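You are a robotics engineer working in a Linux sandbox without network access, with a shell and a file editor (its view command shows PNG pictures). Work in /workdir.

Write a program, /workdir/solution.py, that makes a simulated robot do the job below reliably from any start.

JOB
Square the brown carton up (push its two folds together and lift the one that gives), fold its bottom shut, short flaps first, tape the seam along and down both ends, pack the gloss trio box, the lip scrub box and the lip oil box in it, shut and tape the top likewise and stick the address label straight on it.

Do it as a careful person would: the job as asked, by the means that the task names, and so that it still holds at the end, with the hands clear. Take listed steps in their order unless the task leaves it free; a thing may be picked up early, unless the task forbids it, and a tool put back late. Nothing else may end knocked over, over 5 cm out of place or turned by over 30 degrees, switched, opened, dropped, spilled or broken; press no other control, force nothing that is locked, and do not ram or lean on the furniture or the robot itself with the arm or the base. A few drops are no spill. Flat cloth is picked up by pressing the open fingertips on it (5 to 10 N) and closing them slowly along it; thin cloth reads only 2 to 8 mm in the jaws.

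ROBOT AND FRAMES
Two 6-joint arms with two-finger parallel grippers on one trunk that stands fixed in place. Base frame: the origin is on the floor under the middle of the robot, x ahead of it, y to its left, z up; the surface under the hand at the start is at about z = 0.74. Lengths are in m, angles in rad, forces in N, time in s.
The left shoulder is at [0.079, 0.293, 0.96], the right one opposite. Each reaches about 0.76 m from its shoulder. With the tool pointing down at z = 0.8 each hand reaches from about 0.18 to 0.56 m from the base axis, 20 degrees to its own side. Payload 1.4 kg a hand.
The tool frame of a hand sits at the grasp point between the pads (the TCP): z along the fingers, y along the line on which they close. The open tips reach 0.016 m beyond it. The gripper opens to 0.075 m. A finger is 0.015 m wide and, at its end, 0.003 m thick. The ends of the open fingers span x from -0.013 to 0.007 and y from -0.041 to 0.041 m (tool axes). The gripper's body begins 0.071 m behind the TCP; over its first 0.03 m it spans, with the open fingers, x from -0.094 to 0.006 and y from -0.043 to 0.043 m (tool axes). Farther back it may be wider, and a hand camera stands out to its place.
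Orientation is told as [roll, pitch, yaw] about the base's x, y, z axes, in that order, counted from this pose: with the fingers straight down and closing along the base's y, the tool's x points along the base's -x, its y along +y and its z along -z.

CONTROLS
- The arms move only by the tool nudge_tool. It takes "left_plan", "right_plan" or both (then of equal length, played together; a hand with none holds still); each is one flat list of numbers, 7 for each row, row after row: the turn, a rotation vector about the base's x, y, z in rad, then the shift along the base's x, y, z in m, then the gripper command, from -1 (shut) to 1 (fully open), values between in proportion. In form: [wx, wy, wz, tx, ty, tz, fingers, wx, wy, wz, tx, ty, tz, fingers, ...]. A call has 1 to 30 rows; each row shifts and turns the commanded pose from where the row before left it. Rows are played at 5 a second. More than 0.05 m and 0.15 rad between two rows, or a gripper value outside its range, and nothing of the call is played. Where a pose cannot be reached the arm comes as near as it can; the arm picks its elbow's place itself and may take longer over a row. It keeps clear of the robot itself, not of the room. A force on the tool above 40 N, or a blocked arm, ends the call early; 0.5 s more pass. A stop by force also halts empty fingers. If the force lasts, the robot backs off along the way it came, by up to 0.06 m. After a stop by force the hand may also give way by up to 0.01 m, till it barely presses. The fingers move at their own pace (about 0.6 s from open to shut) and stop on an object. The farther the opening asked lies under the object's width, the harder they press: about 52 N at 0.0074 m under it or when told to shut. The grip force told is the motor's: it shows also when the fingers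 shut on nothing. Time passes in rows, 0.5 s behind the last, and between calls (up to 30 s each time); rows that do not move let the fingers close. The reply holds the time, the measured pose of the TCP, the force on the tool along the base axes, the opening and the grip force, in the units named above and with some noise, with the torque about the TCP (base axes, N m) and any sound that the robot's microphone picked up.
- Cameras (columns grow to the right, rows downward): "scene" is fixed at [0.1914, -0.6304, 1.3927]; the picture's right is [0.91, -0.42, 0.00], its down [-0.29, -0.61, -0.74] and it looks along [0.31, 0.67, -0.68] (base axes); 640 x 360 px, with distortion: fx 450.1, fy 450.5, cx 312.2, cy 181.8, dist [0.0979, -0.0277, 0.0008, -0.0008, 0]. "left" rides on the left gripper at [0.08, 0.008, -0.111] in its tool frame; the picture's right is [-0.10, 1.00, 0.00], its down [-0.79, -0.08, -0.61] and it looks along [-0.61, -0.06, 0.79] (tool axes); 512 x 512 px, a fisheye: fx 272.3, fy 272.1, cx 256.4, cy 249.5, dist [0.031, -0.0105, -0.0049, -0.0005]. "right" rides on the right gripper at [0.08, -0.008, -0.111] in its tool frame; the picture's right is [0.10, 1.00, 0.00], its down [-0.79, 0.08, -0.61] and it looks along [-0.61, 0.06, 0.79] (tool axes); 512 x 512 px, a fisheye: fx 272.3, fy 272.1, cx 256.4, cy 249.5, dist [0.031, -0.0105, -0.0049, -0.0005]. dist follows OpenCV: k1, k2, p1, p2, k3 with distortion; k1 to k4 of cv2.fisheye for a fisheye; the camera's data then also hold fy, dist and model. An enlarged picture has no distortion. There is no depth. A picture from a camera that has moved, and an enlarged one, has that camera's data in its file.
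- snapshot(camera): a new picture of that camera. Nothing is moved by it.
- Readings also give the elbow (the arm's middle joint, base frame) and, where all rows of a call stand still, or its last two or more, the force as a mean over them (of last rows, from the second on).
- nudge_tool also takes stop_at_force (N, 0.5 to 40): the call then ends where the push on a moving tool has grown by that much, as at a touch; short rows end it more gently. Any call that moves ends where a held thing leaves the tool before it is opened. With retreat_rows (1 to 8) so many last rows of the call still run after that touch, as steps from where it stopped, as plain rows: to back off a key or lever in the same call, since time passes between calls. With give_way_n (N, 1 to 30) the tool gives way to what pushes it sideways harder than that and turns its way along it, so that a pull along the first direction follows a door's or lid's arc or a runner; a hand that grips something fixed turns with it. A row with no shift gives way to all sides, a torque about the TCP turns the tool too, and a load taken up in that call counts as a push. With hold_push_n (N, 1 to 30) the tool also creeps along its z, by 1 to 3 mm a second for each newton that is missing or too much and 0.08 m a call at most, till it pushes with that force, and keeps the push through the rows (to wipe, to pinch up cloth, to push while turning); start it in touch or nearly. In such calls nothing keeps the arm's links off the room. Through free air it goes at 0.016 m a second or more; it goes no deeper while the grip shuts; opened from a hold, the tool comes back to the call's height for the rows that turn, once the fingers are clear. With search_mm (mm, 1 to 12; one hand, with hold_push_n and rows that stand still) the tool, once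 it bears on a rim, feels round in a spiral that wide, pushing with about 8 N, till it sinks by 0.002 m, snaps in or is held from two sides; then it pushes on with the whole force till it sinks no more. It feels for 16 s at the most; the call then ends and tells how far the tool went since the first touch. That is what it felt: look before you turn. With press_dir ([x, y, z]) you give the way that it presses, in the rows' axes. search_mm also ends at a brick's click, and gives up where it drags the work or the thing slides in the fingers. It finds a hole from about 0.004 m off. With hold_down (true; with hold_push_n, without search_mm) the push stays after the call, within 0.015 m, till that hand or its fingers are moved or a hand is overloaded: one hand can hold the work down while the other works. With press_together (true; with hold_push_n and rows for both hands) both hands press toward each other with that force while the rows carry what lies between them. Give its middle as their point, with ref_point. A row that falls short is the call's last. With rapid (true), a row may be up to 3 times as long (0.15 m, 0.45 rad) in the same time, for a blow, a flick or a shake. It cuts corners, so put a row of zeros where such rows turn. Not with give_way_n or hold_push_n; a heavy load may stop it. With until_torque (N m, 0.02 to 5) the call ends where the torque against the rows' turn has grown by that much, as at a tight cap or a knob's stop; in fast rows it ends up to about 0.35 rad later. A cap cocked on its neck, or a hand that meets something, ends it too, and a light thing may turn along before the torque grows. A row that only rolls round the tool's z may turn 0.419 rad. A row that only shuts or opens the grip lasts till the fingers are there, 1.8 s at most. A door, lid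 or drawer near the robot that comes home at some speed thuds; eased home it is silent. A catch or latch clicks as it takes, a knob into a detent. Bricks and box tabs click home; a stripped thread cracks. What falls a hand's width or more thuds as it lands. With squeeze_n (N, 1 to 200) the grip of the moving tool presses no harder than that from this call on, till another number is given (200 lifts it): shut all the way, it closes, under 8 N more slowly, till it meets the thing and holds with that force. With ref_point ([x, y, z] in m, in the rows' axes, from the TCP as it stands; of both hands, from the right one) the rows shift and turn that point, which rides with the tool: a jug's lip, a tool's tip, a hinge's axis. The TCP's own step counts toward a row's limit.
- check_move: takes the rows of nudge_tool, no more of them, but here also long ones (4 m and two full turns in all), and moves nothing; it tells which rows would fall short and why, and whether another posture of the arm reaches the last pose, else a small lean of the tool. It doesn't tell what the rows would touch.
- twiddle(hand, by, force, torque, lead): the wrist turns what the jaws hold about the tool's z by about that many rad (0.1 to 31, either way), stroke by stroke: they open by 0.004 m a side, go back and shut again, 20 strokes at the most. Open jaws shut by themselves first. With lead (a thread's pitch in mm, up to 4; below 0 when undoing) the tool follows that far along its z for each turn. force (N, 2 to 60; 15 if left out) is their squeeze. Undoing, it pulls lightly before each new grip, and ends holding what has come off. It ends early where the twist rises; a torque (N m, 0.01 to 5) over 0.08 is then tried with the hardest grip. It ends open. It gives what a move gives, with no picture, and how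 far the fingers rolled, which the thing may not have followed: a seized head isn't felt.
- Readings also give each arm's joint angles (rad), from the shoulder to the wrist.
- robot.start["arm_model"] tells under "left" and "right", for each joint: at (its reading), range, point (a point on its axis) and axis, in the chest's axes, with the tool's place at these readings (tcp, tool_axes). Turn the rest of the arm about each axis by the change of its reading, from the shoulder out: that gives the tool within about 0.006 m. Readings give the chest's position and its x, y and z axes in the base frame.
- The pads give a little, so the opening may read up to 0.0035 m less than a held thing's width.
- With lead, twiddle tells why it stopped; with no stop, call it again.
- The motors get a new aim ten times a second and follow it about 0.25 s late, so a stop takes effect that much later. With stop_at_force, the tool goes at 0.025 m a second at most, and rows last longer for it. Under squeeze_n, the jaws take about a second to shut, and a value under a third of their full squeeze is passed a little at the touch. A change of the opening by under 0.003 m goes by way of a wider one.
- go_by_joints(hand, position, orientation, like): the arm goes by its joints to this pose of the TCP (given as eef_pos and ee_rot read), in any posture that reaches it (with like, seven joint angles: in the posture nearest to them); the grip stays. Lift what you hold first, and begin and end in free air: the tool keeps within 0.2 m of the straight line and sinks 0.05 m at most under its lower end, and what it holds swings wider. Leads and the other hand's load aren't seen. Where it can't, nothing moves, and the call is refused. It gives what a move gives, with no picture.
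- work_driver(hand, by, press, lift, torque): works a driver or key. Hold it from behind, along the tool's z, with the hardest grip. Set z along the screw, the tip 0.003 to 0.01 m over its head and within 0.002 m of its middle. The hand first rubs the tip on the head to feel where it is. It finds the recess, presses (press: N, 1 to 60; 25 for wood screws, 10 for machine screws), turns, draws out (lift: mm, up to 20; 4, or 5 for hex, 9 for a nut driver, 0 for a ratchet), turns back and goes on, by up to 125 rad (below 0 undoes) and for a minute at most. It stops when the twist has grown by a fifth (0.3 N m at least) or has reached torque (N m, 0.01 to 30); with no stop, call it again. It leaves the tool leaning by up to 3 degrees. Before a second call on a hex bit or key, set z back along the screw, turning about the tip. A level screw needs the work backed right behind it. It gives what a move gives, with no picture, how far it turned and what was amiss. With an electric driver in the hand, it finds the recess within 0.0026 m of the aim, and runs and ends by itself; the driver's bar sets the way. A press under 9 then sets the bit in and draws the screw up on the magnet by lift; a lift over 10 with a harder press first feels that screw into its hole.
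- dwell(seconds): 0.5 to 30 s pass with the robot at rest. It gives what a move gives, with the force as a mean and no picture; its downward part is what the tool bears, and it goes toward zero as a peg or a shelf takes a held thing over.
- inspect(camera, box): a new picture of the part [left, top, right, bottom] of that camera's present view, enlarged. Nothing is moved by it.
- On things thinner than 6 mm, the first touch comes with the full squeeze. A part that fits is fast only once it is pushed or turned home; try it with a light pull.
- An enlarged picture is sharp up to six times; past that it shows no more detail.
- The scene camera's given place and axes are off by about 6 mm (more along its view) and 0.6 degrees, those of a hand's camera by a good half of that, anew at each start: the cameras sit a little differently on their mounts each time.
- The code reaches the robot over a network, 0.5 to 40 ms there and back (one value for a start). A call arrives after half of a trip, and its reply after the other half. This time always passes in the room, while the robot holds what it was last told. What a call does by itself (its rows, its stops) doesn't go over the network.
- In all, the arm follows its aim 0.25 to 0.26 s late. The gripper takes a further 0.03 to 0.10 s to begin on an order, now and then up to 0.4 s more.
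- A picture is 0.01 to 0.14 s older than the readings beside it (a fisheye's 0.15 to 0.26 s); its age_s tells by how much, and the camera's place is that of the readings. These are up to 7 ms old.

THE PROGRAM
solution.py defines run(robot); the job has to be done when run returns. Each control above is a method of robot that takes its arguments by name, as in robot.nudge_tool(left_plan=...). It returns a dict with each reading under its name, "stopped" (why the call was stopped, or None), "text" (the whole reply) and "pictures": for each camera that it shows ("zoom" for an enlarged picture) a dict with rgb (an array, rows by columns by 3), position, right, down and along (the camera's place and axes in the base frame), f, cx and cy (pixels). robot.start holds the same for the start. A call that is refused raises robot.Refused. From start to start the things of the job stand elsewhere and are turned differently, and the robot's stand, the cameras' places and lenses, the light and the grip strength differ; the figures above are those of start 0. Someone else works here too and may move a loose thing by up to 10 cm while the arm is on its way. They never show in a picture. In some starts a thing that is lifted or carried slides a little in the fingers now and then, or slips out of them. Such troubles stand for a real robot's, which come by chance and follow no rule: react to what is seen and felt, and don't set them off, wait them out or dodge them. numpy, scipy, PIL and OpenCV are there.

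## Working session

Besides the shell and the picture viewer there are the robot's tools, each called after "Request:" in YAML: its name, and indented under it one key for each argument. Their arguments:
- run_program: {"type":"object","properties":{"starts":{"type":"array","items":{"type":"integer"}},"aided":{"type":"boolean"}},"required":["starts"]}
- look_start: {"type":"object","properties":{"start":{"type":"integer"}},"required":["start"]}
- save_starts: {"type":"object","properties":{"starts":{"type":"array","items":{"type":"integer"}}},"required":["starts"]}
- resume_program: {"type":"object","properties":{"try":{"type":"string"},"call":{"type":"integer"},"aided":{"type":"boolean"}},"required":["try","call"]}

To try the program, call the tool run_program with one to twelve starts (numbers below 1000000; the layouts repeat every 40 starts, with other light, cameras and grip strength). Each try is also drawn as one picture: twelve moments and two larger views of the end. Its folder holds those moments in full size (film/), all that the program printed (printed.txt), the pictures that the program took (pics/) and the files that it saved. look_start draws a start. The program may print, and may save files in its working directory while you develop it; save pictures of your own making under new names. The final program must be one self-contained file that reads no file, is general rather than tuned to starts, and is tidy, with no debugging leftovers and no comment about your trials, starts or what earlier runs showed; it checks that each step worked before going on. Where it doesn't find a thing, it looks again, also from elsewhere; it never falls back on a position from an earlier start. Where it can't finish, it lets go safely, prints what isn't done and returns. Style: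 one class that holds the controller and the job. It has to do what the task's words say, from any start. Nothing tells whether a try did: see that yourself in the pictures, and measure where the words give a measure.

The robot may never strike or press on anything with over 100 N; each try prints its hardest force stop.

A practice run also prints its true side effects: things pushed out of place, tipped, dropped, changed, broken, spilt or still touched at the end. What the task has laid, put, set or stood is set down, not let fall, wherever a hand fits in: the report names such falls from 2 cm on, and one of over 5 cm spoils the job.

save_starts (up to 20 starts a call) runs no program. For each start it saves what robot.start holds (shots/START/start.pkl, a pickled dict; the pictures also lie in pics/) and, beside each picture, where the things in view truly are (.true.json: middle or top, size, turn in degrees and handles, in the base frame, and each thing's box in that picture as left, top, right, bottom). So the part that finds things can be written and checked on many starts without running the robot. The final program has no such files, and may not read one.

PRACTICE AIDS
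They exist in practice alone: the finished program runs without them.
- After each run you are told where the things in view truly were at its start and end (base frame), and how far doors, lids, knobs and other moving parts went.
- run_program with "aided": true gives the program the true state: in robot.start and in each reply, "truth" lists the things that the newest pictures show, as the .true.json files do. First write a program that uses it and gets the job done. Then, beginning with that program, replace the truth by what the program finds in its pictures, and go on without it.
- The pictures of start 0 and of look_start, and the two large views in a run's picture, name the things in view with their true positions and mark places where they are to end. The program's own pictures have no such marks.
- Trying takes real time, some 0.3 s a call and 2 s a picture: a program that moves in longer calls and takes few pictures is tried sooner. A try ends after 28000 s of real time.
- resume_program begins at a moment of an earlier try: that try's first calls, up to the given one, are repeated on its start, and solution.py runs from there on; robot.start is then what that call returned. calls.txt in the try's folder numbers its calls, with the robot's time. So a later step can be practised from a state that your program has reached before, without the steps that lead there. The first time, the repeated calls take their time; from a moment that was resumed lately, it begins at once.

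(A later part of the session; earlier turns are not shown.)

```bash
cd /workdir; cat b.sh; cat dr.sh; wc -l src/*.py; diff -r src_064 src | head -300
```

```text
#!/bin/sh
# ./b.sh final | ./b.sh LAST [RUN STEP]
cd /workdir
cat src/a_base.py src/ba_vision.py src/bb_things.py src/c_move.py src/d_see.py src/e_job.py > solution.py
[ "$1" = final ] && exit
cat src/z_dev.py >> solution.py
echo "LAST = ${1:-99}" >> solution.py
if [ -n "$2" ]; then echo "RESUME = ('$2', $3)" >> solution.py; grep "^STEP $3 " runs/$2/log.txt; else echo "RESUME = None" >> solution.py; fi
python3 -m py_compile solution.py
#!/bin/sh
# two dry runs in parallel: dr.sh "1 3" "6 9"
export OMP_NUM_THREADS=1; cd /workdir
timeout 560 python3 dry.py $1 > v/d1.txt 2>&1 &
timeout 560 python3 dry.py $2 > v/d2.txt 2>&1; wait; cat v/d1.txt v/d2.txt | cut -c1-190
   225 src/a_base.py
   243 src/ba_vision.py
   228 src/bb_things.py
   299 src/c_move.py
   349 src/d_see.py
   879 src/e_job.py
   170 src/z_dev.py
  2393 total
diff -r src_064/ba_vision.py src/ba_vision.py
18,19c18,21
<            'pink': (-.15, .23, -.34, .5, .11), 'green': (-.17, -.33, -.08, .5, .1), 'yellow': (-.15, 0, .42, .5, .12),
<            'red': (-.46, .72, -.13, .6, .2), 'white': (.2, -.13, -.22, .35, .07), 'black': (-.9, -.15, -.26, .6, .12)}
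---
>            'pink': (-.15, .23, -.34, .5, .11), 'green': (-.17, -.33, -.08, .5, .1), 'yellow': (-.2, 0, .47, .5, .12),
>            'red': (-.5, .74, -.15, .6, .2), 'white': (.2, -.13, -.22, .35, .07), 'black': (-.9, -.15, -.26, .6, .12)}
> # What glare makes of the glossy ones.
> GLARING = {'red': (0, .38, -.22, .35, .08), 'pink': (.2, .06, -.28, .35, .05), 'yellow': (.2, -.075, .03, .25, .04)}
59,61c61,63
<     *mean, light, hue = COLOURS[colour]
<     miss = (tint - mean) / (light, hue, hue)
<     return np.exp(-dot(miss, miss) / 2)
---
>     shades = np.linspace(COLOURS[colour], GLARING[colour], 4) if colour in GLARING else [COLOURS[colour]]
>     misses = [length((tint - mean) / (light, hue, hue)) for *mean, light, hue in shades]
>     return np.exp(-np.min(misses, 0) ** 2 / 2)
diff -r src_064/bb_things.py src/bb_things.py
162,163c162,165
< def holds_at(points):
<     return [(point, lean, roll) for point in points for lean in (10, 25, 38, 48, -12, -28, 57, 65) for roll in (0, 45, -45, 90, -90)]
---
> def holds_at(points, rolled_up_to=90):
>     """The holds for fingertips on these points; rolled fingers that lean far do not touch with their pads."""
>     return [(point, lean, roll) for point in points for lean in (10, 25, 38, 48, -12, -28, 53, 58, 65)
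>             for roll in (0, 45, -45, 90, -90) if lean < rolled_up_to or not roll]
diff -r src_064/d_see.py src/d_see.py
338c338
<             if np.nansum(likeness(self.tints_at(view, points, panels(self.carton).values()), THINGS[name].colours[0])) > 25:
---
>             if np.sum(likeness(self.tints_at(view, points, panels(self.carton).values()), THINGS[name].colours[0]) > .25) > 35:
diff -r src_064/e_job.py src/e_job.py
21c21
<         Where glare hides its colour from the hand, a look from elsewhere has to confirm its place.
---
>         Where the hand does not see it at its place, a look from elsewhere has to confirm that place.
28,29c28,29
<             moved_by = self.recognize(name, [self.snap(h)])
<             if confirmed if moved_by is None else moved_by < .025:
---
>             moved_by = 0 if confirmed else self.recognize(name, [self.snap(h)])
>             if moved_by is not None and moved_by < .025:
31c31
<             confirmed = moved_by is None and apart(box, self.locate(name, h)) < .015
---
>             confirmed = apart(box, self.locate(name, h)) < .015
105c105
<                 points = [ROLL + EZ * .025 + back * x for x in (.027, 0, -.036)]
---
>                 holds = holds_at([ROLL + EZ * .025 + back * x for x in (.027, 0, -.036)])
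107,108c107,108
<                 points = [back * .55 / np.abs(back / box.half).max() + EZ * box.half[2]]
<             score, hold = self.best_of(h, holds_at(points), lambda hold: [
---
>                 holds = holds_at([back * .55 / np.abs(back / box.half).max() + EZ * box.half[2]], 30)
>             score, hold = self.best_of(h, holds, lambda hold: [
612,613c612,616
<         beside, upon = (self.carton.c + EZ * TOP + f * across + u * .03 for across in (.06, .005))
<         R = self.beside_gun(fan(u * .5 - f * .5 - EZ, f), lambda R, along: poke(beside if along < .08 else upon, R, -EZ),
---
>         beside, upon = (self.carton.c + EZ * TOP + f * across + u * .03 for across in (.06, .014))
>         options = fan(u * .5 - f * .5 - EZ, f)
>         bends = self.postures('left', [[poke(upon + EZ * .03, R, -EZ)] for R in options])[0][:, 0, 2]
>         options = [R for R, bend in zip(options, bends) if bend >= min(40 * DEG, np.percentile(bends, 85))]
>         R = self.beside_gun(options, lambda R, along: poke(beside if along < .08 else upon, R, -EZ),
```

```bash
cd /workdir; ./b.sh 99; (./dr.sh "6" "9" > v/dr.txt 2>&1 &); sed -n 1,330p src/e_job.py
```

```text
    # ------------------------------------------------------------ handling things

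    def free_spot(self, wish, needs, margin, ignore=(), avoid=None, reach=1):
        """The place nearest to the wish, within the left arm's reach, where the balls `needs` find room on the table."""
        spots = at_height(wish, TABLE + .03) + square_grid(25, .01).reshape(-1, 3)
        centres, radii = spots[:, None] + needs[:, :3], needs[:, 3]
        gaps = [(box_gap(box, centres) - radii).min(1) for name, box in self.room.items()
                if not name.startswith(('table', *ignore))]
        gaps += [ball_gap((centres, radii), avoid)] if avoid else []
        lack = np.maximum(-np.min(gaps, 0), 0) + np.maximum(length((spots - ARMS['left'].root)[:, :2]) - reach, 0)
        return spots[np.argmin(length((spots - wish) * (2, 1, 0)) + 10 * lack + 99 * ~self.on_table(spots, margin))]

    def ease_of(self, h, name, grasps, *goals):
        """How well the best of the grasps suits the thing where it lies and at the goals."""
        return self.rate(h, [lifts(grasp, self.room[name], *goals) for grasp in grasps], (name,)).max()

    def pick(self, h, name, grasps, *goals):
        """Takes the thing by the grasp that suits it best, also at the goals, and lifts it.

        Where the hand does not see it at its place, a look from elsewhere has to confirm that place.
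        """
        confirmed = False
        for _ in range(4):
            box = self.room[name]
            grasp = self.choose(h, grasps, lambda grasp: lifts(grasp, box, *goals), (name,))
            self.go(h, on(box, grasp, .07))
            moved_by = 0 if confirmed else self.recognize(name, [self.snap(h)])
            if moved_by is not None and moved_by < .025:
                break
            confirmed = apart(box, self.locate(name, h)) < .015
        else:
            raise Trouble(f'the {name} is not where it was seen')
        box = self.room[name]
        self.move({h: on(box, grasp, .04)})
        self.settle(h)
        self.move({h: on(box, grasp)}, .05)
        self.jaws(h, -1)
        width, due = self.width(h) + .002, 2 * (HANDLE if name == 'tape gun' else box).half[1]
        if not .7 * due < width < due + .007:
            if name in BOXES and abs(width - 2 * box.half[2]) < .005:
                self.topple(h)
            raise Trouble(f'the {name} is not in the jaws')
        self.hold(h, name, self.room.pop(name), grasp)
        self.move({h: on(box, self.held[h].grasp, .06)}, .05)
        self.check_hold(h)

    def topple(self, h):
        """Tips a box that stands on its narrow side between the jaws back on to its broad one."""
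        p, R = self.wanted(h)[:2]
        p, side = at_height(p, TABLE + .054), R[:, 1] * np.sign(R[:, 1] @ (HANDY[h] - p))
        self.jaws(h, 1)
        self.move({h: [Way(p + shift, R) for shift in (0, side * .055, side * .055 + EZ * .04)]}, .04)

    def hold(self, h, name, origin, grasp):
        balls = balls_of(name)
        self.held[h] = Load(name, origin, grasp._replace(grip=-1),
                            np.c_[(balls[:, :3] - grasp.p) @ grasp.R, balls[:, 3]], GUN_WEIGHT if name == 'tape gun' else .6)

    def check_hold(self, h):
        if self.held[h] and self.width(h) < .01:
            (name, origin, grasp, _, _), (p, R) = self.held[h], self.pose(h)[:2]
            self.held[h] = None
            self.room[name] = Box(at_height(p - R @ grasp.R.T @ grasp.p, origin.c[2]), yawed(yaw_of(R @ grasp.R[0])), origin.half)
            raise Trouble(f'the {name} has slipped out of the jaws')

    def set_down(self, h, goal):
        """Lowers what is held from just over its place till it bears, and opens the jaws a little."""
        name, _, grasp, _, weight = self.held[h]
        self.check_hold(h)
        self.trim(h)
        self.move({h: on(goal, grasp, .02)}, .06)
        self.check_hold(h)
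        self.trim(h, [EZ] if self.lag(h)[2] < -.012 else [])
        self.move({h: [on(goal, grasp, -.004), on(goal, grasp, -.006, -EZ * weight)]}, .03, rest=2)
        self.held[h], self.room[name] = None, goal
        self.target[h] = self.target[h]._replace(wrench=np.zeros(6))
        self.jaws(h, -1)
        self.jaws(h, opening(self.width(h) + (.03 if name == 'tape gun' else .013)))

    def put(self, h, goal):
        self.go(h, on(goal, self.held[h].grasp, .06), .6)
        self.set_down(h, goal)
        self.move({h: shifted(self.wanted(h), EZ * .07)})

    def slide(self, name, goal, holds, force):
        """Presses fingertips on the thing and draws it to the goal."""
        box, press = self.room[name], (-.006, -EZ * force)
        self.meet({h: finger_on(h, box, holds[h], .035) for h in holds})
        self.move({h: [finger_on(h, box, holds[h]), finger_on(h, box, holds[h], *press)] for h in holds}, .04)
        for share in np.linspace(0, 1, int(apart(box, goal) / .05) + 2)[1:]:
            self.move({h: finger_on(h, between(box, goal, share), holds[h], *press) for h in holds}, .06)
            for h in holds:
                self.trim(h, [EZ])
        self.move({h: [finger_on(h, goal, holds[h]), finger_on(h, goal, holds[h], .04)] for h in holds})
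        self.room[name] = goal

    def rake(self, h, name):
        """Draws a thing that lies too far off toward the arm: a box by its top, the gun by its hub or its roll."""
        box, plans = self.room[name], []
        for reach, aside in product((.09, .05), (0, 15, -15, 30, -30, 45, -45, 60, -60, 75, -75)):
            way = heading(yaw_of(HANDY[h] - box.c) + aside)
            goal, back = box._replace(c=box.c + way * reach), -way @ box.R
            if name == 'tape gun':
                holds = holds_at([ROLL + EZ * .025 + back * x for x in (.027, 0, -.036)])
            else:
                holds = holds_at([back * .55 / np.abs(back / box.half).max() + EZ * box.half[2]], 30)
            score, hold = self.best_of(h, holds, lambda hold: [
                finger_on(h, box, hold, .035), finger_on(h, box, hold), finger_on(h, goal, hold)], (name,))
            swept = np.linspace(corners(box), corners(goal), 7)[2:] + way * .01
            gap = min(box_gap(solid, swept).min() for other, solid in self.room.items() if other not in (name, 'table'))
            if score > -.45 and self.on_table(goal.c, .035):
                plans.append((min(score, .2) + min(gap, .02) * 30 - .024 * len(plans), goal, hold))
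        if not plans:
            raise Trouble(f'the {name} is out of reach')
        _, goal, hold = max(plans, key=lambda plan: plan[0])
        self.slide(name, goal, {h: hold}, 9 if name == 'tape gun' else 3.5)

    def shift_box(self, name, tries, leans, reach, avoid=None):
        """Carries a box to a free spot where a hand with these leans can take it; one that is hard to grasp is only drawn nearer."""
        grasps, half = grasps_on(name, LEANING), THINGS[name].half
        if self.ease_of('left', name, grasps) < max(.55 - .1 * tries, .25):
            return self.rake('left', name)
        spots = [self.free_spot(HANDY['left'], BOX_ROOM, margin, (name,), avoid, reach + more)
                 for margin, more in ((.05, 0), (.04, .01), (.032, .025), (.04, -.04))]
        goals = [Box(at_height(spot, TABLE + half[2]), yawed(yaw_of(spot - ARMS['left'].root) + yaw + flip), half)
                 for spot in spots for yaw in (0, 25, -25, 55, -55) for flip in symmetries(name)]
        ease = [min(self.ease_of('left', name, grasps, goal), .5,
                    self.rate('left', [lifts(grasp, goal) for grasp in grasps_on(name, leans)], (name,)).max()) for goal in goals]
        goal = goals[np.argmax(ease - np.linspace(0, .3, len(goals)))]
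        self.pick('left', name, grasps, goal)
        self.put('left', goal)

    def park(self, name):
        """Sees to it that a box lies out of the carton's way."""
        for tries in range(5):
            if (box_gap(self.locate(name, 'left'), self.zone[0]) - self.zone[1]).min() > -.01:
                return
            self.shift_box(name, tries, LEANING, .56, self.zone)

    def fetch(self, name):
        """Takes a box from straight above, first bringing it to where that can be done."""
        for tries in range(6):
            self.locate(name, 'left')
            if self.ease_of('left', name, grasps_on(name, UPRIGHT)) > .4 - .07 * tries:
                return self.pick('left', name, grasps_on(name, UPRIGHT))
            self.shift_box(name, tries, UPRIGHT, .43)
        raise Trouble(f'the {name} does not come within reach')

    # ------------------------------------------------------------ getting ready

    def survey(self):
        """Finds the table and the things on it, and gauges the arms."""
        self.room = dict(FIXTURES, unseen=block((.6, 0, TABLE), (.45, 1, .1)))
        views = self.overview(GLANCES)
        self.gauge_wood(views)
        self.chart_room(views)
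        self.find('flat carton', views)
        for _ in range(3):
            aim = self.room['flat carton'].c
            gauges = [view for h in HANDS for view in self.gauge(h, aim, 8)]
            self.find('flat carton', views + gauges)
            if length(self.room['flat carton'].c - aim) < .045:
                break
        self.calibrate(gauges, True)
        views += gauges
        self.calibrate(views, False)
        self.chart_room(views)
        for name in (*BOXES, 'label feeder', 'tape gun'):
            self.find(name, views)
        del self.room['unseen']
        self.gun_home = self.locate('tape gun', 'right')
        self.rest('right')
        self.locate('label feeder', 'left')

    def make_room(self):
        """Chooses the places for the work and takes the boxes out of them."""
        loose, flat, feeder = (*BOXES, 'flat carton'), self.room['flat carton'], self.room['label feeder']
        way_to_label = feeder.c - feeder.R[:, 1] * vec(.1, .15, .2)[:, None], np.zeros(3)
        for work, (wish, yaw, balls, margin, reach) in WORK.items():
            balls = np.c_[balls[:, :3] @ yawed(yaw).T, balls[:, 3]]
            wish = self.spots[wish].c if wish in WORK else vec(*wish, 0)
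            spot = self.free_spot(wish, balls, margin, loose, way_to_label if work == 'long flaps' else None, reach)
            self.spots[work] = Box(at_height(spot, flat.c[2]), yawed(yaw), flat.half)
        zone = [(self.spots[work], WORK[work].balls) for work in WORK]
        zone += [(between(flat, self.spots['squaring'], share), FLAT_BALLS) for share in (.2, .4, .6, .8)]
        zone += [(self.spots['long flaps'], np.array([[0, .15, 0, .09]]))]
        self.zone = np.vstack([box.c + balls[:, :3] @ box.R.T for box, balls in zone]), np.hstack([balls[:, 3] for _, balls in zone])
        for name in sorted(BOXES, key=lambda name: length(self.room[name].c - ARMS['left'].root)):
            self.park(name)

    def way_round(self, flat, goal):
        """The goal of the flat carton or, where it would catch on something, a place to slide it to first."""
        sheet = square_grid(10, .1).reshape(-1, 3) * flat.half + EZ * .03
        solids = self.room['label feeder']._replace(half=FEEDER.half), self.room['leaflet']
        stages = [goal._replace(c=goal.c + vec(-.01, y, 0)) for y in (-.2, -.14, -.07, .07, .14, .2)]

        def cost(stage):
            swept = [between(stage, end, share) for end in (flat, goal) for share in np.linspace(0, 1, 7)]
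            gap = min(box_gap(solid, box.c + sheet @ box.R.T).min() for solid in solids for box in swept)
            return max(.015 - gap, 0) + .02 * (apart(flat, stage) + apart(stage, goal)) + .003 * (stage is not goal)

        return min([goal, *stages], key=cost)

    def lay_flat(self):
        """Slides the flat carton to its place, with a fold toward each hand."""
        for tries in range(6):
            flat, goal = self.locate('flat carton', *HANDS), self.spots['squaring']
            if apart(flat, goal) < .025 + .004 * tries:
                return
            goal = goal if tries % 3 == 2 else self.way_round(flat, goal)
            options = {h: holds_at([vec(k * x, y, .002) for x in (.16, .11, .06, -.06) for y in (0, -.09, .09)])
                       for h, k in zip(HANDS, (-1, 1))}
            places = [between(flat, goal, share) for share in (0, .5, 1)]
            holds = self.choose_pair(options, lambda h, hold: [finger_on(h, flat, hold, .035)]
                                     + [finger_on(h, box, hold) for box in places], ('flat carton',))
            self.slide('flat carton', goal, holds, 5)
        raise Trouble('the flat carton does not come to its place')

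    # ------------------------------------------------------------ the carton

    def square(self):
        for _ in range(2):
            if self.carton is None or self.carton.skew > 8:
                self.open_tube()
        if abs(self.carton.skew) > 14:
            raise Trouble('the carton does not stay square')

    def open_tube(self):
        """Pushes the folds together, lifts the right one and holds the tube over-folded till it has set."""
        if self.carton and self.carton.skew > 80:
            c, R, _, _ = self.carton
            self.carton, self.room = None, {name: box for name, box in self.room.items() if not name.startswith('carton')}
            self.room['flat carton'] = Box(at_height(c, TABLE + .007), yawed(yaw_of(R[:, 0])), THINGS['flat carton'].half)
        if self.carton is None:
            self.lay_flat()
            self.set_carton(lying(self.room['flat carton'], 88))
        u, w, start = self.carton.R[:, 0], -self.carton.R[:, 2], 90 - self.carton.skew
        base = at_height(self.carton.c - u * .08 * sin(self.carton.skew), TABLE) - w * .01
        level, roll = {h: 0 for h in HANDS}, max(-20 - yaw_of(base + u * .3 - ARMS['right'].root), 0)

        def left(lean, out=0, lift=0, force=None):
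            p = base - u * (.113 + out) + EZ * (lift + level['left'])
            return tip(p, turn(-w * lean * DEG) @ frame_zx(-EZ, -w), -1, force)

        def right(angle, lean, out=0, lift=0, force=None):
            p = base + u * (.114 + out) + mix(u, EZ, angle) * .16 + EZ * (lift + level['right'] - .003)
            return tip(p, turn(w * lean * DEG) @ frame_zx(-EZ, u) @ yawed(roll), -1, force)

        def squeeze(push, angle, left_lean, right_lean):
            """Pushes the folds together; tells how much farther apart they stay than those of a tube at that angle."""
            way = unit(u * .22 + mix(u, EZ, angle) * .16)
            self.move({'left': left(left_lean, 0, 0, push * way - EZ * 3), 'right': right(angle, right_lean, 0, 0, -push * way)},
                      .08, .4)
            return (self.lag('left') - self.lag('right')) @ way

        left_lean, right_lean = np.interp(start, (22, 93), (25, 42)), np.interp(start, (0, 75), (20, 0))
        flat = start < 8
        start = 0 if flat else start
        self.meet({'left': left(left_lean, .015, .04), 'right': right(start, right_lean, .018, .04)})
        self.move({'left': left(left_lean, .011, 0, -EZ * 2.5), 'right': right(start, right_lean, .015, 0, -EZ * 2.5 * flat)}, .04, rest=2)
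        for h in HANDS if flat else ():
            level[h] = -self.lag(h)[2] + (.0005 if h == 'right' else 0)
        self.move({'right': right(start, right_lean, .015, .002)})
        base = base - u * .011
        self.move({'right': right(start, right_lean, -.002, .001, -u * 2)}, .04)
        if flat:
            gap = squeeze(15, 0, 25, 20)
            squeeze(15, 22, 25, 15)
            squeeze(23, 22, 25, 15)
            for push, left_lean, right_lean in ((15, 27, 12), (19, 22, 16), (22, 27, 20)):
                if (give := gap - .0005 * (push - 15) - squeeze(push, 40, left_lean, right_lean)) > -.007:
                    break
            else:
                squeeze(10, 0, 25, 20)
                squeeze(0, 0, 25, 20)
                raise Trouble('neither fold gives')
            if give > .04:
                raise Trouble('a hand has slipped off its fold')
        for push, angle, left_lean, right_lean in ((9, 45, 30, 10), (6, 75, 35, 0), (5, 93, 42, 0)):
            if angle >= min(start, 93):
                squeeze(push, angle, left_lean, right_lean)
        force = 9 * mix(u, EZ, 70)
        self.move({'left': left(42, 0, 0, force - EZ * 3), 'right': right(97, 0, 0, 0, -force)}, .08)
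        self.move({'left': [left(38, .03, .06), left(25, .12, .19)]})
        self.move({'right': [right(angle, 0, 0, 0, -7 * mix(u, EZ, steep)) for angle, steep in ((118, 75), (139, 80))]}, .06)
        self.wait(10)
        self.move({'right': [right(118, 0, 0, 0, -2 * mix(u, EZ, 75)), right(100, 0, .005), right(80, 0, .015),
                             right(80, 0, .03, .045)]}, .08)
        states = [lying(Box(base + w * .01 + u * .08, np.c_[u, w, EZ], None), skew) for skew in (0, 35, 62, 87)]
        self.set_carton(states[0])
        self.see_carton(states[1:], skew=10)

    def lead_carton(self, goal):
        """Pinches one of the upper long flaps and leads the carton to the goal.

        One that lies is first tipped up on the lower finger, till the flap is in line with the jaws. It then sags in them,
        so it is brought down at a slant, to roll on to its end over the rim that lands first.
        """
        start, lies, paths = self.carton, self.carton.R[2, 2] < .5, []
        hover = goal._replace(c=goal.c - goal.R[:, 1] * .065 * lies)
        for tilt in (22, 34) if lies else (0,):
            tilts = [tipped(start, tilt * share) for share in (0, .5, 1)]
            stages = [(settled(between(tilts[-1], hover, share)), .005 + lies * min(.01 + .1 * share, .038))
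                      for share in np.linspace(0, 1, 6)]
            for grasp in flap_pinches(start):
                first, *up = [on(state, grasp, .016 * sin(tilt))._replace(R=tilts[-1].R @ grasp.R) for state in tilts]
                paths.append([shifted(first, start.R[:, 2] * .032), first, *up,
                              *[on(state, grasp, lift, EZ * lies) for state, lift in stages], on(goal, grasp), on(goal, grasp, .05)])
        scores = np.array([np.minimum(self.rate(h, [ways[:2] for ways in paths], ('arm',), .006), self.rate(h, paths, ('carton', 'arm')))
                           - np.linspace(0, .3, len(paths)) + .2 * (h == 'left' and not lies) for h in HANDS])
        if scores.max() < -.35:
            raise Trouble('the hands find no way to lead the carton')
        hand, best = np.unravel_index(scores.argmax(), scores.shape)
        h, ways = HANDS[hand], [way._replace(grip=None) for way in paths[best]]
        self.rest(OTHER[h])
        self.arrive(h, paths[best][0])
        if length(self.lag(h)) > .014:
            raise Trouble('the hand does not get to the flap')
        self.move({h: ways[1:4]}, .06)
        self.jaws(h, -1)
        self.move({h: ways[4:-2]}, .08, .4)
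        self.trim(h, [EZ])
        self.move({h: ways[-2]}, .04)
        self.jaws(h, 0)
        self.move({h: ways[-1]})
        self.set_carton(goal)
        self.see_carton([start] if lies else [start, between(start, goal, .5)], skew=2 if start.flaps.max() > 60 else 6)

    def place_carton(self, work):
```

```bash
cd /workdir; sed -n 330,620p src/e_job.py
```

```text
    def place_carton(self, work):
        """Sees to it that the carton stands at the place for that work."""
        for _ in range(5):
            goal = settled(self.carton._replace(c=self.spots[work].c, R=self.spots[work].R))
            if apart(*[Box(carton.c, carton.R, vec(.11, .08, 0)) for carton in (self.carton, goal)]) < .025:
                return
            self.lead_carton(goal)
        raise Trouble('the carton does not come to its place')

    def stand_up(self):
        if self.carton.R[2, 2] < .5 and self.carton.skew > 14:
            self.square()
        self.place_carton('short flaps')

    def roll_path(self, axis, most, after, h, grasp):
        """One hand's waypoints for a quarter turn of the carton about the axis, which runs from left to right.

        The hand turns along by `most`. The fingertips bear beside the carton's middle, toward the side that is to come up,
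        so that its weight helps it round.
        """
        before, (lean, flip, pitch) = self.carton, grasp
        swing = wrap(yaw_of(after.R @ (axis @ before.R)) - yaw_of(axis))

        def way(angle, out=0, lift=0, push=0):
            across = heading(yaw_of(axis) + swing * angle / 90)
            inward, front = across if h == 'left' else -across, np.cross(EZ, across)
            height = (before.c[2] - TABLE) * cos(angle) + (after.c[2] - TABLE) * sin(angle)
            middle = at_height(before.c + (after.c - before.c) * angle / 90, TABLE + height + lift)
            ahead = mix(front, -EZ, pitch + min(angle, most))
            R = frame_zx(mix(inward, ahead, lean), -ahead * flip)
            p = middle - mix(front, -EZ, angle) * .022 - mix(EZ, front, angle) * BOARD - inward * (.08 + BOARD + out)
            return poke(p, R, inward, push * inward)._replace(grip=.1)

        return ([way(0, .04, .02), way(0, .015), way(0), way(0, push=7)]
                + [way(angle, 0, .025, 7) for angle in range(0, 91, 15)] + [way(90, 0, .002, 7), way(90), way(90, .035)])

    def roll(self):
        """Takes the carton by its long walls between both hands and tips it forward by a quarter turn."""
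        axis, options, plans = -self.carton.R[:, 1] * np.sign(self.carton.R[1, 1]), {}, []
        for h in HANDS:
            grasps = list(product((40, 47, 33, 54), (1, -1), (25, 15, 35, 5, 45, 55, 65)))
            scores = self.rate(h, [self.roll_path(axis, 0, self.carton, h, grasp)[2:3] for grasp in grasps], ('arm',), .01)
            options[h] = [grasp for grasp, score in zip(grasps, scores) if score > min(.4, scores.max() - .2)]
        for most, yaw, spot in product((90, 77, 64), (-106, -112, -100), (self.spots['short flaps'], self.spots['long flaps'])):
            states = [settled(self.carton._replace(c=spot.c, R=yawed(yaw - yaw_of(axis)) @ turn(-axis * angle * DEG) @ self.carton.R))
                      for angle in (90, 0, 180)]
            path = partial(self.roll_path, axis, most, states[0])
            score, grasps = self.rate_pair(options, path, ('carton',))
            plans.append((score - (90 - most) * .005, grasps, path, states))
            if score > .25:
                break
        score, grasps, path, states = max(plans, key=lambda plan: plan[0])
        if score < -.4:
            raise Trouble('the hands find no way to turn the carton')
        paths = {h: path(h, grasps[h]) for h in HANDS}
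        self.meet({h: paths[h][0] for h in HANDS})
        self.move({h: paths[h][1] for h in HANDS})
        self.settle(*HANDS)
        for first, last, speed in ((2, 4, .04), (4, 12, .15), (12, 14, .06)):
            self.move({h: paths[h][first:last] for h in HANDS}, speed, .7)
        self.set_carton(faced_up(states[0]))
        self.see_carton([faced_up(state) for state in states[1:]])

    def turn_over(self):
        """Gives the carton quarter turns till it stands on its taped end."""
        for _ in range(5):
            if self.carton.R[2, 2] > .5 and self.carton.flaps[1].min() > 60:
                return self.spread_long_flaps()
            self.roll()
        raise Trouble('the carton does not turn over')

    def flap_point(self, kind, h, angle, out, radius):
        """A point that far outside the inner face of the upper flap on that hand's side; a radius below 0 is on its wall."""
        inward, face = self.flap_axes(kind, h, angle)
        half, height = (.11, .0465) if kind == 'short' else (.08, .05)
        return self.carton.c + EZ * height - inward * half + mix(EZ, inward, angle) * radius - face * out

    def flap_way(self, kind, h, R, angle, out=0, force=None, radius=.064):
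        """Shut fingers on the outside of that flap."""
        return poke(self.flap_point(kind, h, angle, BOARD + out, radius), R, self.flap_axes(kind, h, angle)[1], force)

    def flap_axes(self, kind, h, angle):
        """The way into the carton from that flap's wall, and the way in which the flap folds at that angle."""
        inward = (self.carton.R[:, 0] if kind == 'short' else -self.carton.R[:, 1]) * (1 if h == 'left' else -1)
        return inward, mix(inward, -EZ, angle)

    def set_flaps(self, kind, angle, hands=HANDS):
        flaps = self.carton.flaps.copy()
        flaps[0, [FLAP_OF[kind][h] for h in hands]] = angle
        self.set_carton(self.carton._replace(flaps=flaps))

    def fold_pair(self, kind, usual):
        """Folds two flaps down one after the other, while the other hand backs the opposite wall; tells whether they went."""
        upright = [h for h in ('right', 'left') if self.carton.flaps[0, FLAP_OF[kind][h]] < 38]
        if not upright:
            return True

        def push(h, R, *where):
            return self.flap_way(kind, h, R, *where)

        def back(h, R, out=0, force=None):
            return push(h, R, 0, out, force, -.02)

        def ready(h, R):
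            return push(h, R, min(self.carton.flaps[0, FLAP_OF[kind][h]] + 6, 0), .025)

        def path(h, R):
            work, wait = [ready(h, R), push(h, R, 0), push(h, R, 90)], [back(h, R, .025)] + [back(h, R, .005)] * 2
            return work + wait if h == 'right' else wait + work

        options = {}
        for h in HANDS:
            inward = self.flap_axes(kind, h, 0)[0]
            along = np.cross(EZ, inward)
            away = along * np.sign(along @ (self.carton.c - ARMS[h].root))
            options[h] = [R for k in (0, .6, 1.2) for R in fan(inward * .9 + away * k - EZ, along, (13,), (0, 180, 30, -30, 150, 210))]
        Rs = self.choose_pair(options, path, ('carton upper ' + kind,))
        self.meet({h: ready(h, Rs[h]) if h == upright[0] else back(h, Rs[h], .025) for h in HANDS})
        for h in upright:
            other, R, size, angle = OTHER[h], Rs[h], usual, -6
            self.move({h: ready(h, R), other: back(other, Rs[other], .025)})
            self.settle(*HANDS)
            bias = dict(self.bias)
            self.move({h: push(h, R, 0), other: back(other, Rs[other])}, .06)
            for rounds in range(1, 10):
                aim = min(angle + 20, 90)
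                inward, face = self.flap_axes(kind, h, aim)
                force = size * (face - mix(EZ, inward, aim) * .15 * cos(aim))
                self.move({h: push(h, R, aim, 0, force), other: back(other, Rs[other], 0, -inward * (force @ inward))}, .05)
                lag = (self.lag(h) - inward * (self.lag(other) @ inward)) @ face
                size, angle = np.clip(size + 150 * lag, usual * .5, usual * 1.6), np.clip(aim - lag / .064 / DEG, 0, aim + 5)
                if aim == 90 and angle > 79 or angle < 8 * (rounds - 2):
                    break
                self.trim(h, [face])
                self.trim(other, [inward])
            self.wait(4 if angle > 70 else .5)
            self.bias = bias
            back_off = [push(h, R, 65, 0, size * .3 * self.flap_axes(kind, h, 65)[1]), push(h, R, 40, .005)] if angle > 40 else []
            back_off += [push(h, R, 15 * (angle > 15), .02, None, .07), push(h, R, 0, .025)]
            self.move({h: back_off, other: [back(other, Rs[other])] * (len(back_off) - 1) + [back(other, Rs[other], .025)]}, .08)
            if angle < 70:
                return False
            self.set_flaps(kind, 50, [h])
        return True

    def spread_long_flaps(self):
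        """Bends both long flaps a little outward, since one that leans inward locks the short flaps."""
        def pull(h, R, angle, out=0, size=0, radius=.064):
            face = self.flap_axes('long', h, angle)[1]
            return poke(self.flap_point('long', h, angle, -out, radius), R, -face, -size * face)

        def path(h, R):
            return [pull(h, R, 0, .025, 0, .11), pull(h, R, 0, .025), pull(h, R, -30)]

        u = self.carton.R[:, 0]
        options = {h: [R for lean in (0, 15, 30, 42) for R in fan(
            mix(-EZ, u * np.sign(u @ (self.carton.c - ARMS[h].root)), lean), u, (10,), (0, 180, 30, -30, 150, 210))] for h in HANDS}
        Rs = self.choose_pair(options, path, ('carton upper long',))
        self.meet({h: path(h, Rs[h])[0] for h in HANDS})
        self.move({h: [pull(h, Rs[h], 0, .025), pull(h, Rs[h], 0), pull(h, Rs[h], -15, 0, 4.5), pull(h, Rs[h], -30, 0, 7)]
                   for h in HANDS}, .05)
        self.wait(3)
        self.move({h: [pull(h, Rs[h], -15, 0, 2)] + path(h, Rs[h])[1::-1] for h in HANDS}, .06)
        self.set_flaps('long', -8)
        self.see_carton()

    def sink_short_flaps(self):
        """Presses both short flaps far into the carton, so that they spring back no farther than level."""
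        def push(h, option, angle, out=0, force=None):
            steeper = np.cross(self.flap_axes('short', h, 0)[0], -EZ) * np.interp(angle, (110, 160), (0, 13)) * DEG
            way = self.flap_way('short', h, turn(steeper) @ option[0], angle, out, force, .062)
            return shifted(way, self.carton.R[:, 1] * option[1])

        options, sizes = {}, {h: 6 for h in HANDS}
        for h in HANDS:
            inward = self.flap_axes('short', h, 0)[0]
            options[h] = list(product(fan(mix(-EZ, inward, 22) + self.carton.R[:, 1] * .1, -inward, (10,)), (0, -.035)))
        chosen = self.choose_pair(options, lambda h, option: [push(h, option, angle) for angle in (20, 90, 115, 140, 155)],
                                  ('carton upper short',), .01)
        self.meet({h: push(h, chosen[h], 30, .02) for h in HANDS})
        for angle in (45, 60, 75, 90, 105, 120, 135, 147, 158):
            faces = {h: self.flap_axes('short', h, angle)[1] for h in HANDS}
            share = min((angle - 45) / 40, 1)
            self.move({h: push(h, chosen[h], angle, 0, share * sizes[h] * faces[h]) for h in HANDS}, .04)
            for h in HANDS:
                sizes[h] = np.clip(sizes[h] + 200 * share * self.lag(h) @ faces[h], 3, 12)
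                self.trim(h, [faces[h]])
        self.wait(10)
        self.move({h: [push(h, chosen[h], angle, out, size * self.flap_axes('short', h, angle)[1]) for angle, out, size in
                       ((135, 0, 4), (112, 0, 2), (85, 0, 0), (50, .02, 0), (20, .03, 0))] for h in HANDS}, .07)
        self.set_flaps('short', 90)

    def fold_short_flaps(self):
        if self.carton.flaps[0, 2:].max() > 6 or abs(self.carton.skew) > 9:
            self.place_carton('long flaps')
            self.spread_long_flaps()
        self.place_carton('short flaps')
        if not self.fold_pair('short', 6):
            self.see_carton()
            self.place_carton('long flaps')
            self.spread_long_flaps()
            raise Trouble('a short flap does not go down')
        for _ in range(2):
            self.sink_short_flaps()
            self.see_carton(flaps=(10, 10, 3, 3))
            if self.carton.flaps[0, :2].min() > 86:
                return
        if self.carton.flaps[0, :2].min() < 78:
            raise Trouble('the short flaps do not stay down')

    def fold_long_flaps(self):
        if self.carton.flaps[0, 2:].max() < 20:
            if self.carton.flaps[0, :2].min() < 78:
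                self.fold_short_flaps()
            self.place_carton('long flaps')
        if not self.fold_pair('long', 9):
            raise Trouble('a long flap does not go down')
        self.see_carton(flaps=(3, 3, 10, 10))
        if self.carton.flaps[0, 2:].min() < 38:
            raise Trouble('the long flaps spring back too far')

    # ------------------------------------------------------------ taping

    def shift_gun(self, *goals):
        """Carries the gun to a goal, else to where it can be taken either way round; out of reach, it is drawn nearer."""
        gun, root, grasps = self.room['tape gun'], ARMS['right'].root, gun_grasps(1) + gun_grasps(-1)
        azimuth = yaw_of(gun.c - root) - 6
        R = yawed(azimuth + 78)
        wish = root + heading(azimuth) * min(length((gun.c - root)[:2]), .41) + R[:, 0] * .045
        spot = self.free_spot(wish, np.c_[GUN_BALLS[:, :3] @ R.T, GUN_BALLS[:, 3] + .03], .07, ('tape gun',))
        for goal in (*goals, Box(at_height(spot, gun.c[2]), R, gun.half)):
            if self.ease_of('right', 'tape gun', grasps, goal) > 0:
                self.pick('right', 'tape gun', grasps, goal)
                return self.put('right', goal)
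        self.rake('right', 'tape gun')

    def take_gun(self):
        """Takes the gun as it is held for taping, first moving it on the table if that grasp is out of reach."""
        for tries in range(6):
            self.locate('tape gun', 'right')
            if self.ease_of('right', 'tape gun', gun_grasps(-1)) > (.1 if tries else .3):
                return self.pick('right', 'tape gun', gun_grasps(-1))
            self.shift_gun()
        raise Trouble('the tape gun does not come within reach')

    def put_gun_back(self):
        for _ in range(7):
            if apart(self.locate('tape gun', 'right'), self.gun_home) < .03:
                return self.rest('right')
            self.shift_gun(self.gun_home)
        raise Trouble('the tape gun does not come back to its place')

    def gun_way(self, along, over, pitch, force=None):
        """The roller that far along the seam from its middle and over the carton's top, the gun's nose pitched down."""
        ahead, grasp = -self.carton.R[:, 0], self.held['right'].grasp
        nose, up = -mix(ahead, EZ, pitch), mix(EZ, -ahead, pitch)
        return tip(self.carton.c + self.carton.R @ vec(-along, -.004, TOP + over), np.c_[nose, up, np.cross(nose, up)] @ grasp.R, -1,
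                   force, (ROLLER - grasp.p) @ grasp.R)

    def beside_gun(self, options, way_of, places):
        """The option for the left hand that leaves most room for the gun at these places."""
        return self.choose_pair({'left': options, 'right': [None]}, lambda h, option: [
            way_of(option, place[0]) if h == 'left' else self.gun_way(*place) for place in places], ('carton',))['left']

    def hold_long_flaps(self):
        """Presses both long flaps shut with the open left hand, near the seam's far end."""
        u, f, _ = self.carton.R.T
        p = self.carton.c + EZ * TOP - u * .06
        R = self.beside_gun([frame_zy(mix(-EZ, u, lean), f * k) for lean in (40, 35, 45, 30) for k in (1, -1)],
                            lambda R, _: tip(p + EZ * .004, R, .3), [(-.07, .012, 76), (-.025, .012, 80)])
        self.arrive('left', tip(p + EZ * .075, R, 1))
        hold = tip(p + EZ * .004, R, .3, -EZ * 16)
        self.move({'left': [tip(p + EZ * .045, R, 1), tip(p + EZ * .025, R, .6, -EZ * 10), hold]}, .03)
        if self.lag('left')[2] < -.014:
            raise Trouble('the long flaps do not go down')
        self.set_flaps('long', 90)
        return hold

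    def hold_taped_part(self):
        """Takes the left hand off the seam's far end and sets it beside the part that is taped; tells that hold and one on the seam."""
        u, f, _ = self.carton.R.T
        self.move({'left': [shifted(self.wanted('left'), shift) for shift in (-u * .01, EZ * .03 - u * .045)]}, .05)
        beside, upon = (self.carton.c + EZ * TOP + f * across + u * .03 for across in (.06, .014))
        options = fan(u * .5 - f * .5 - EZ, f)
        bends = self.postures('left', [[poke(upon + EZ * .03, R, -EZ)] for R in options])[0][:, 0, 2]
        options = [R for R, bend in zip(options, bends) if bend >= min(40 * DEG, np.percentile(bends, 85))]
        R = self.beside_gun(options, lambda R, along: poke(beside if along < .08 else upon, R, -EZ),
                            [(-.025, .012, 80), (.03, .012, 62), (.07, .012, 47), (.095, .012, 42), (.125, -.05, 50)])
        self.arrive('left', poke(beside + EZ * .03, R, -EZ))
        holds = [poke(p, R, -EZ, -EZ * 14) for p in (beside, upon)]
        self.move({'left': [poke(beside, R, -EZ), holds[0]]}, .04)
```

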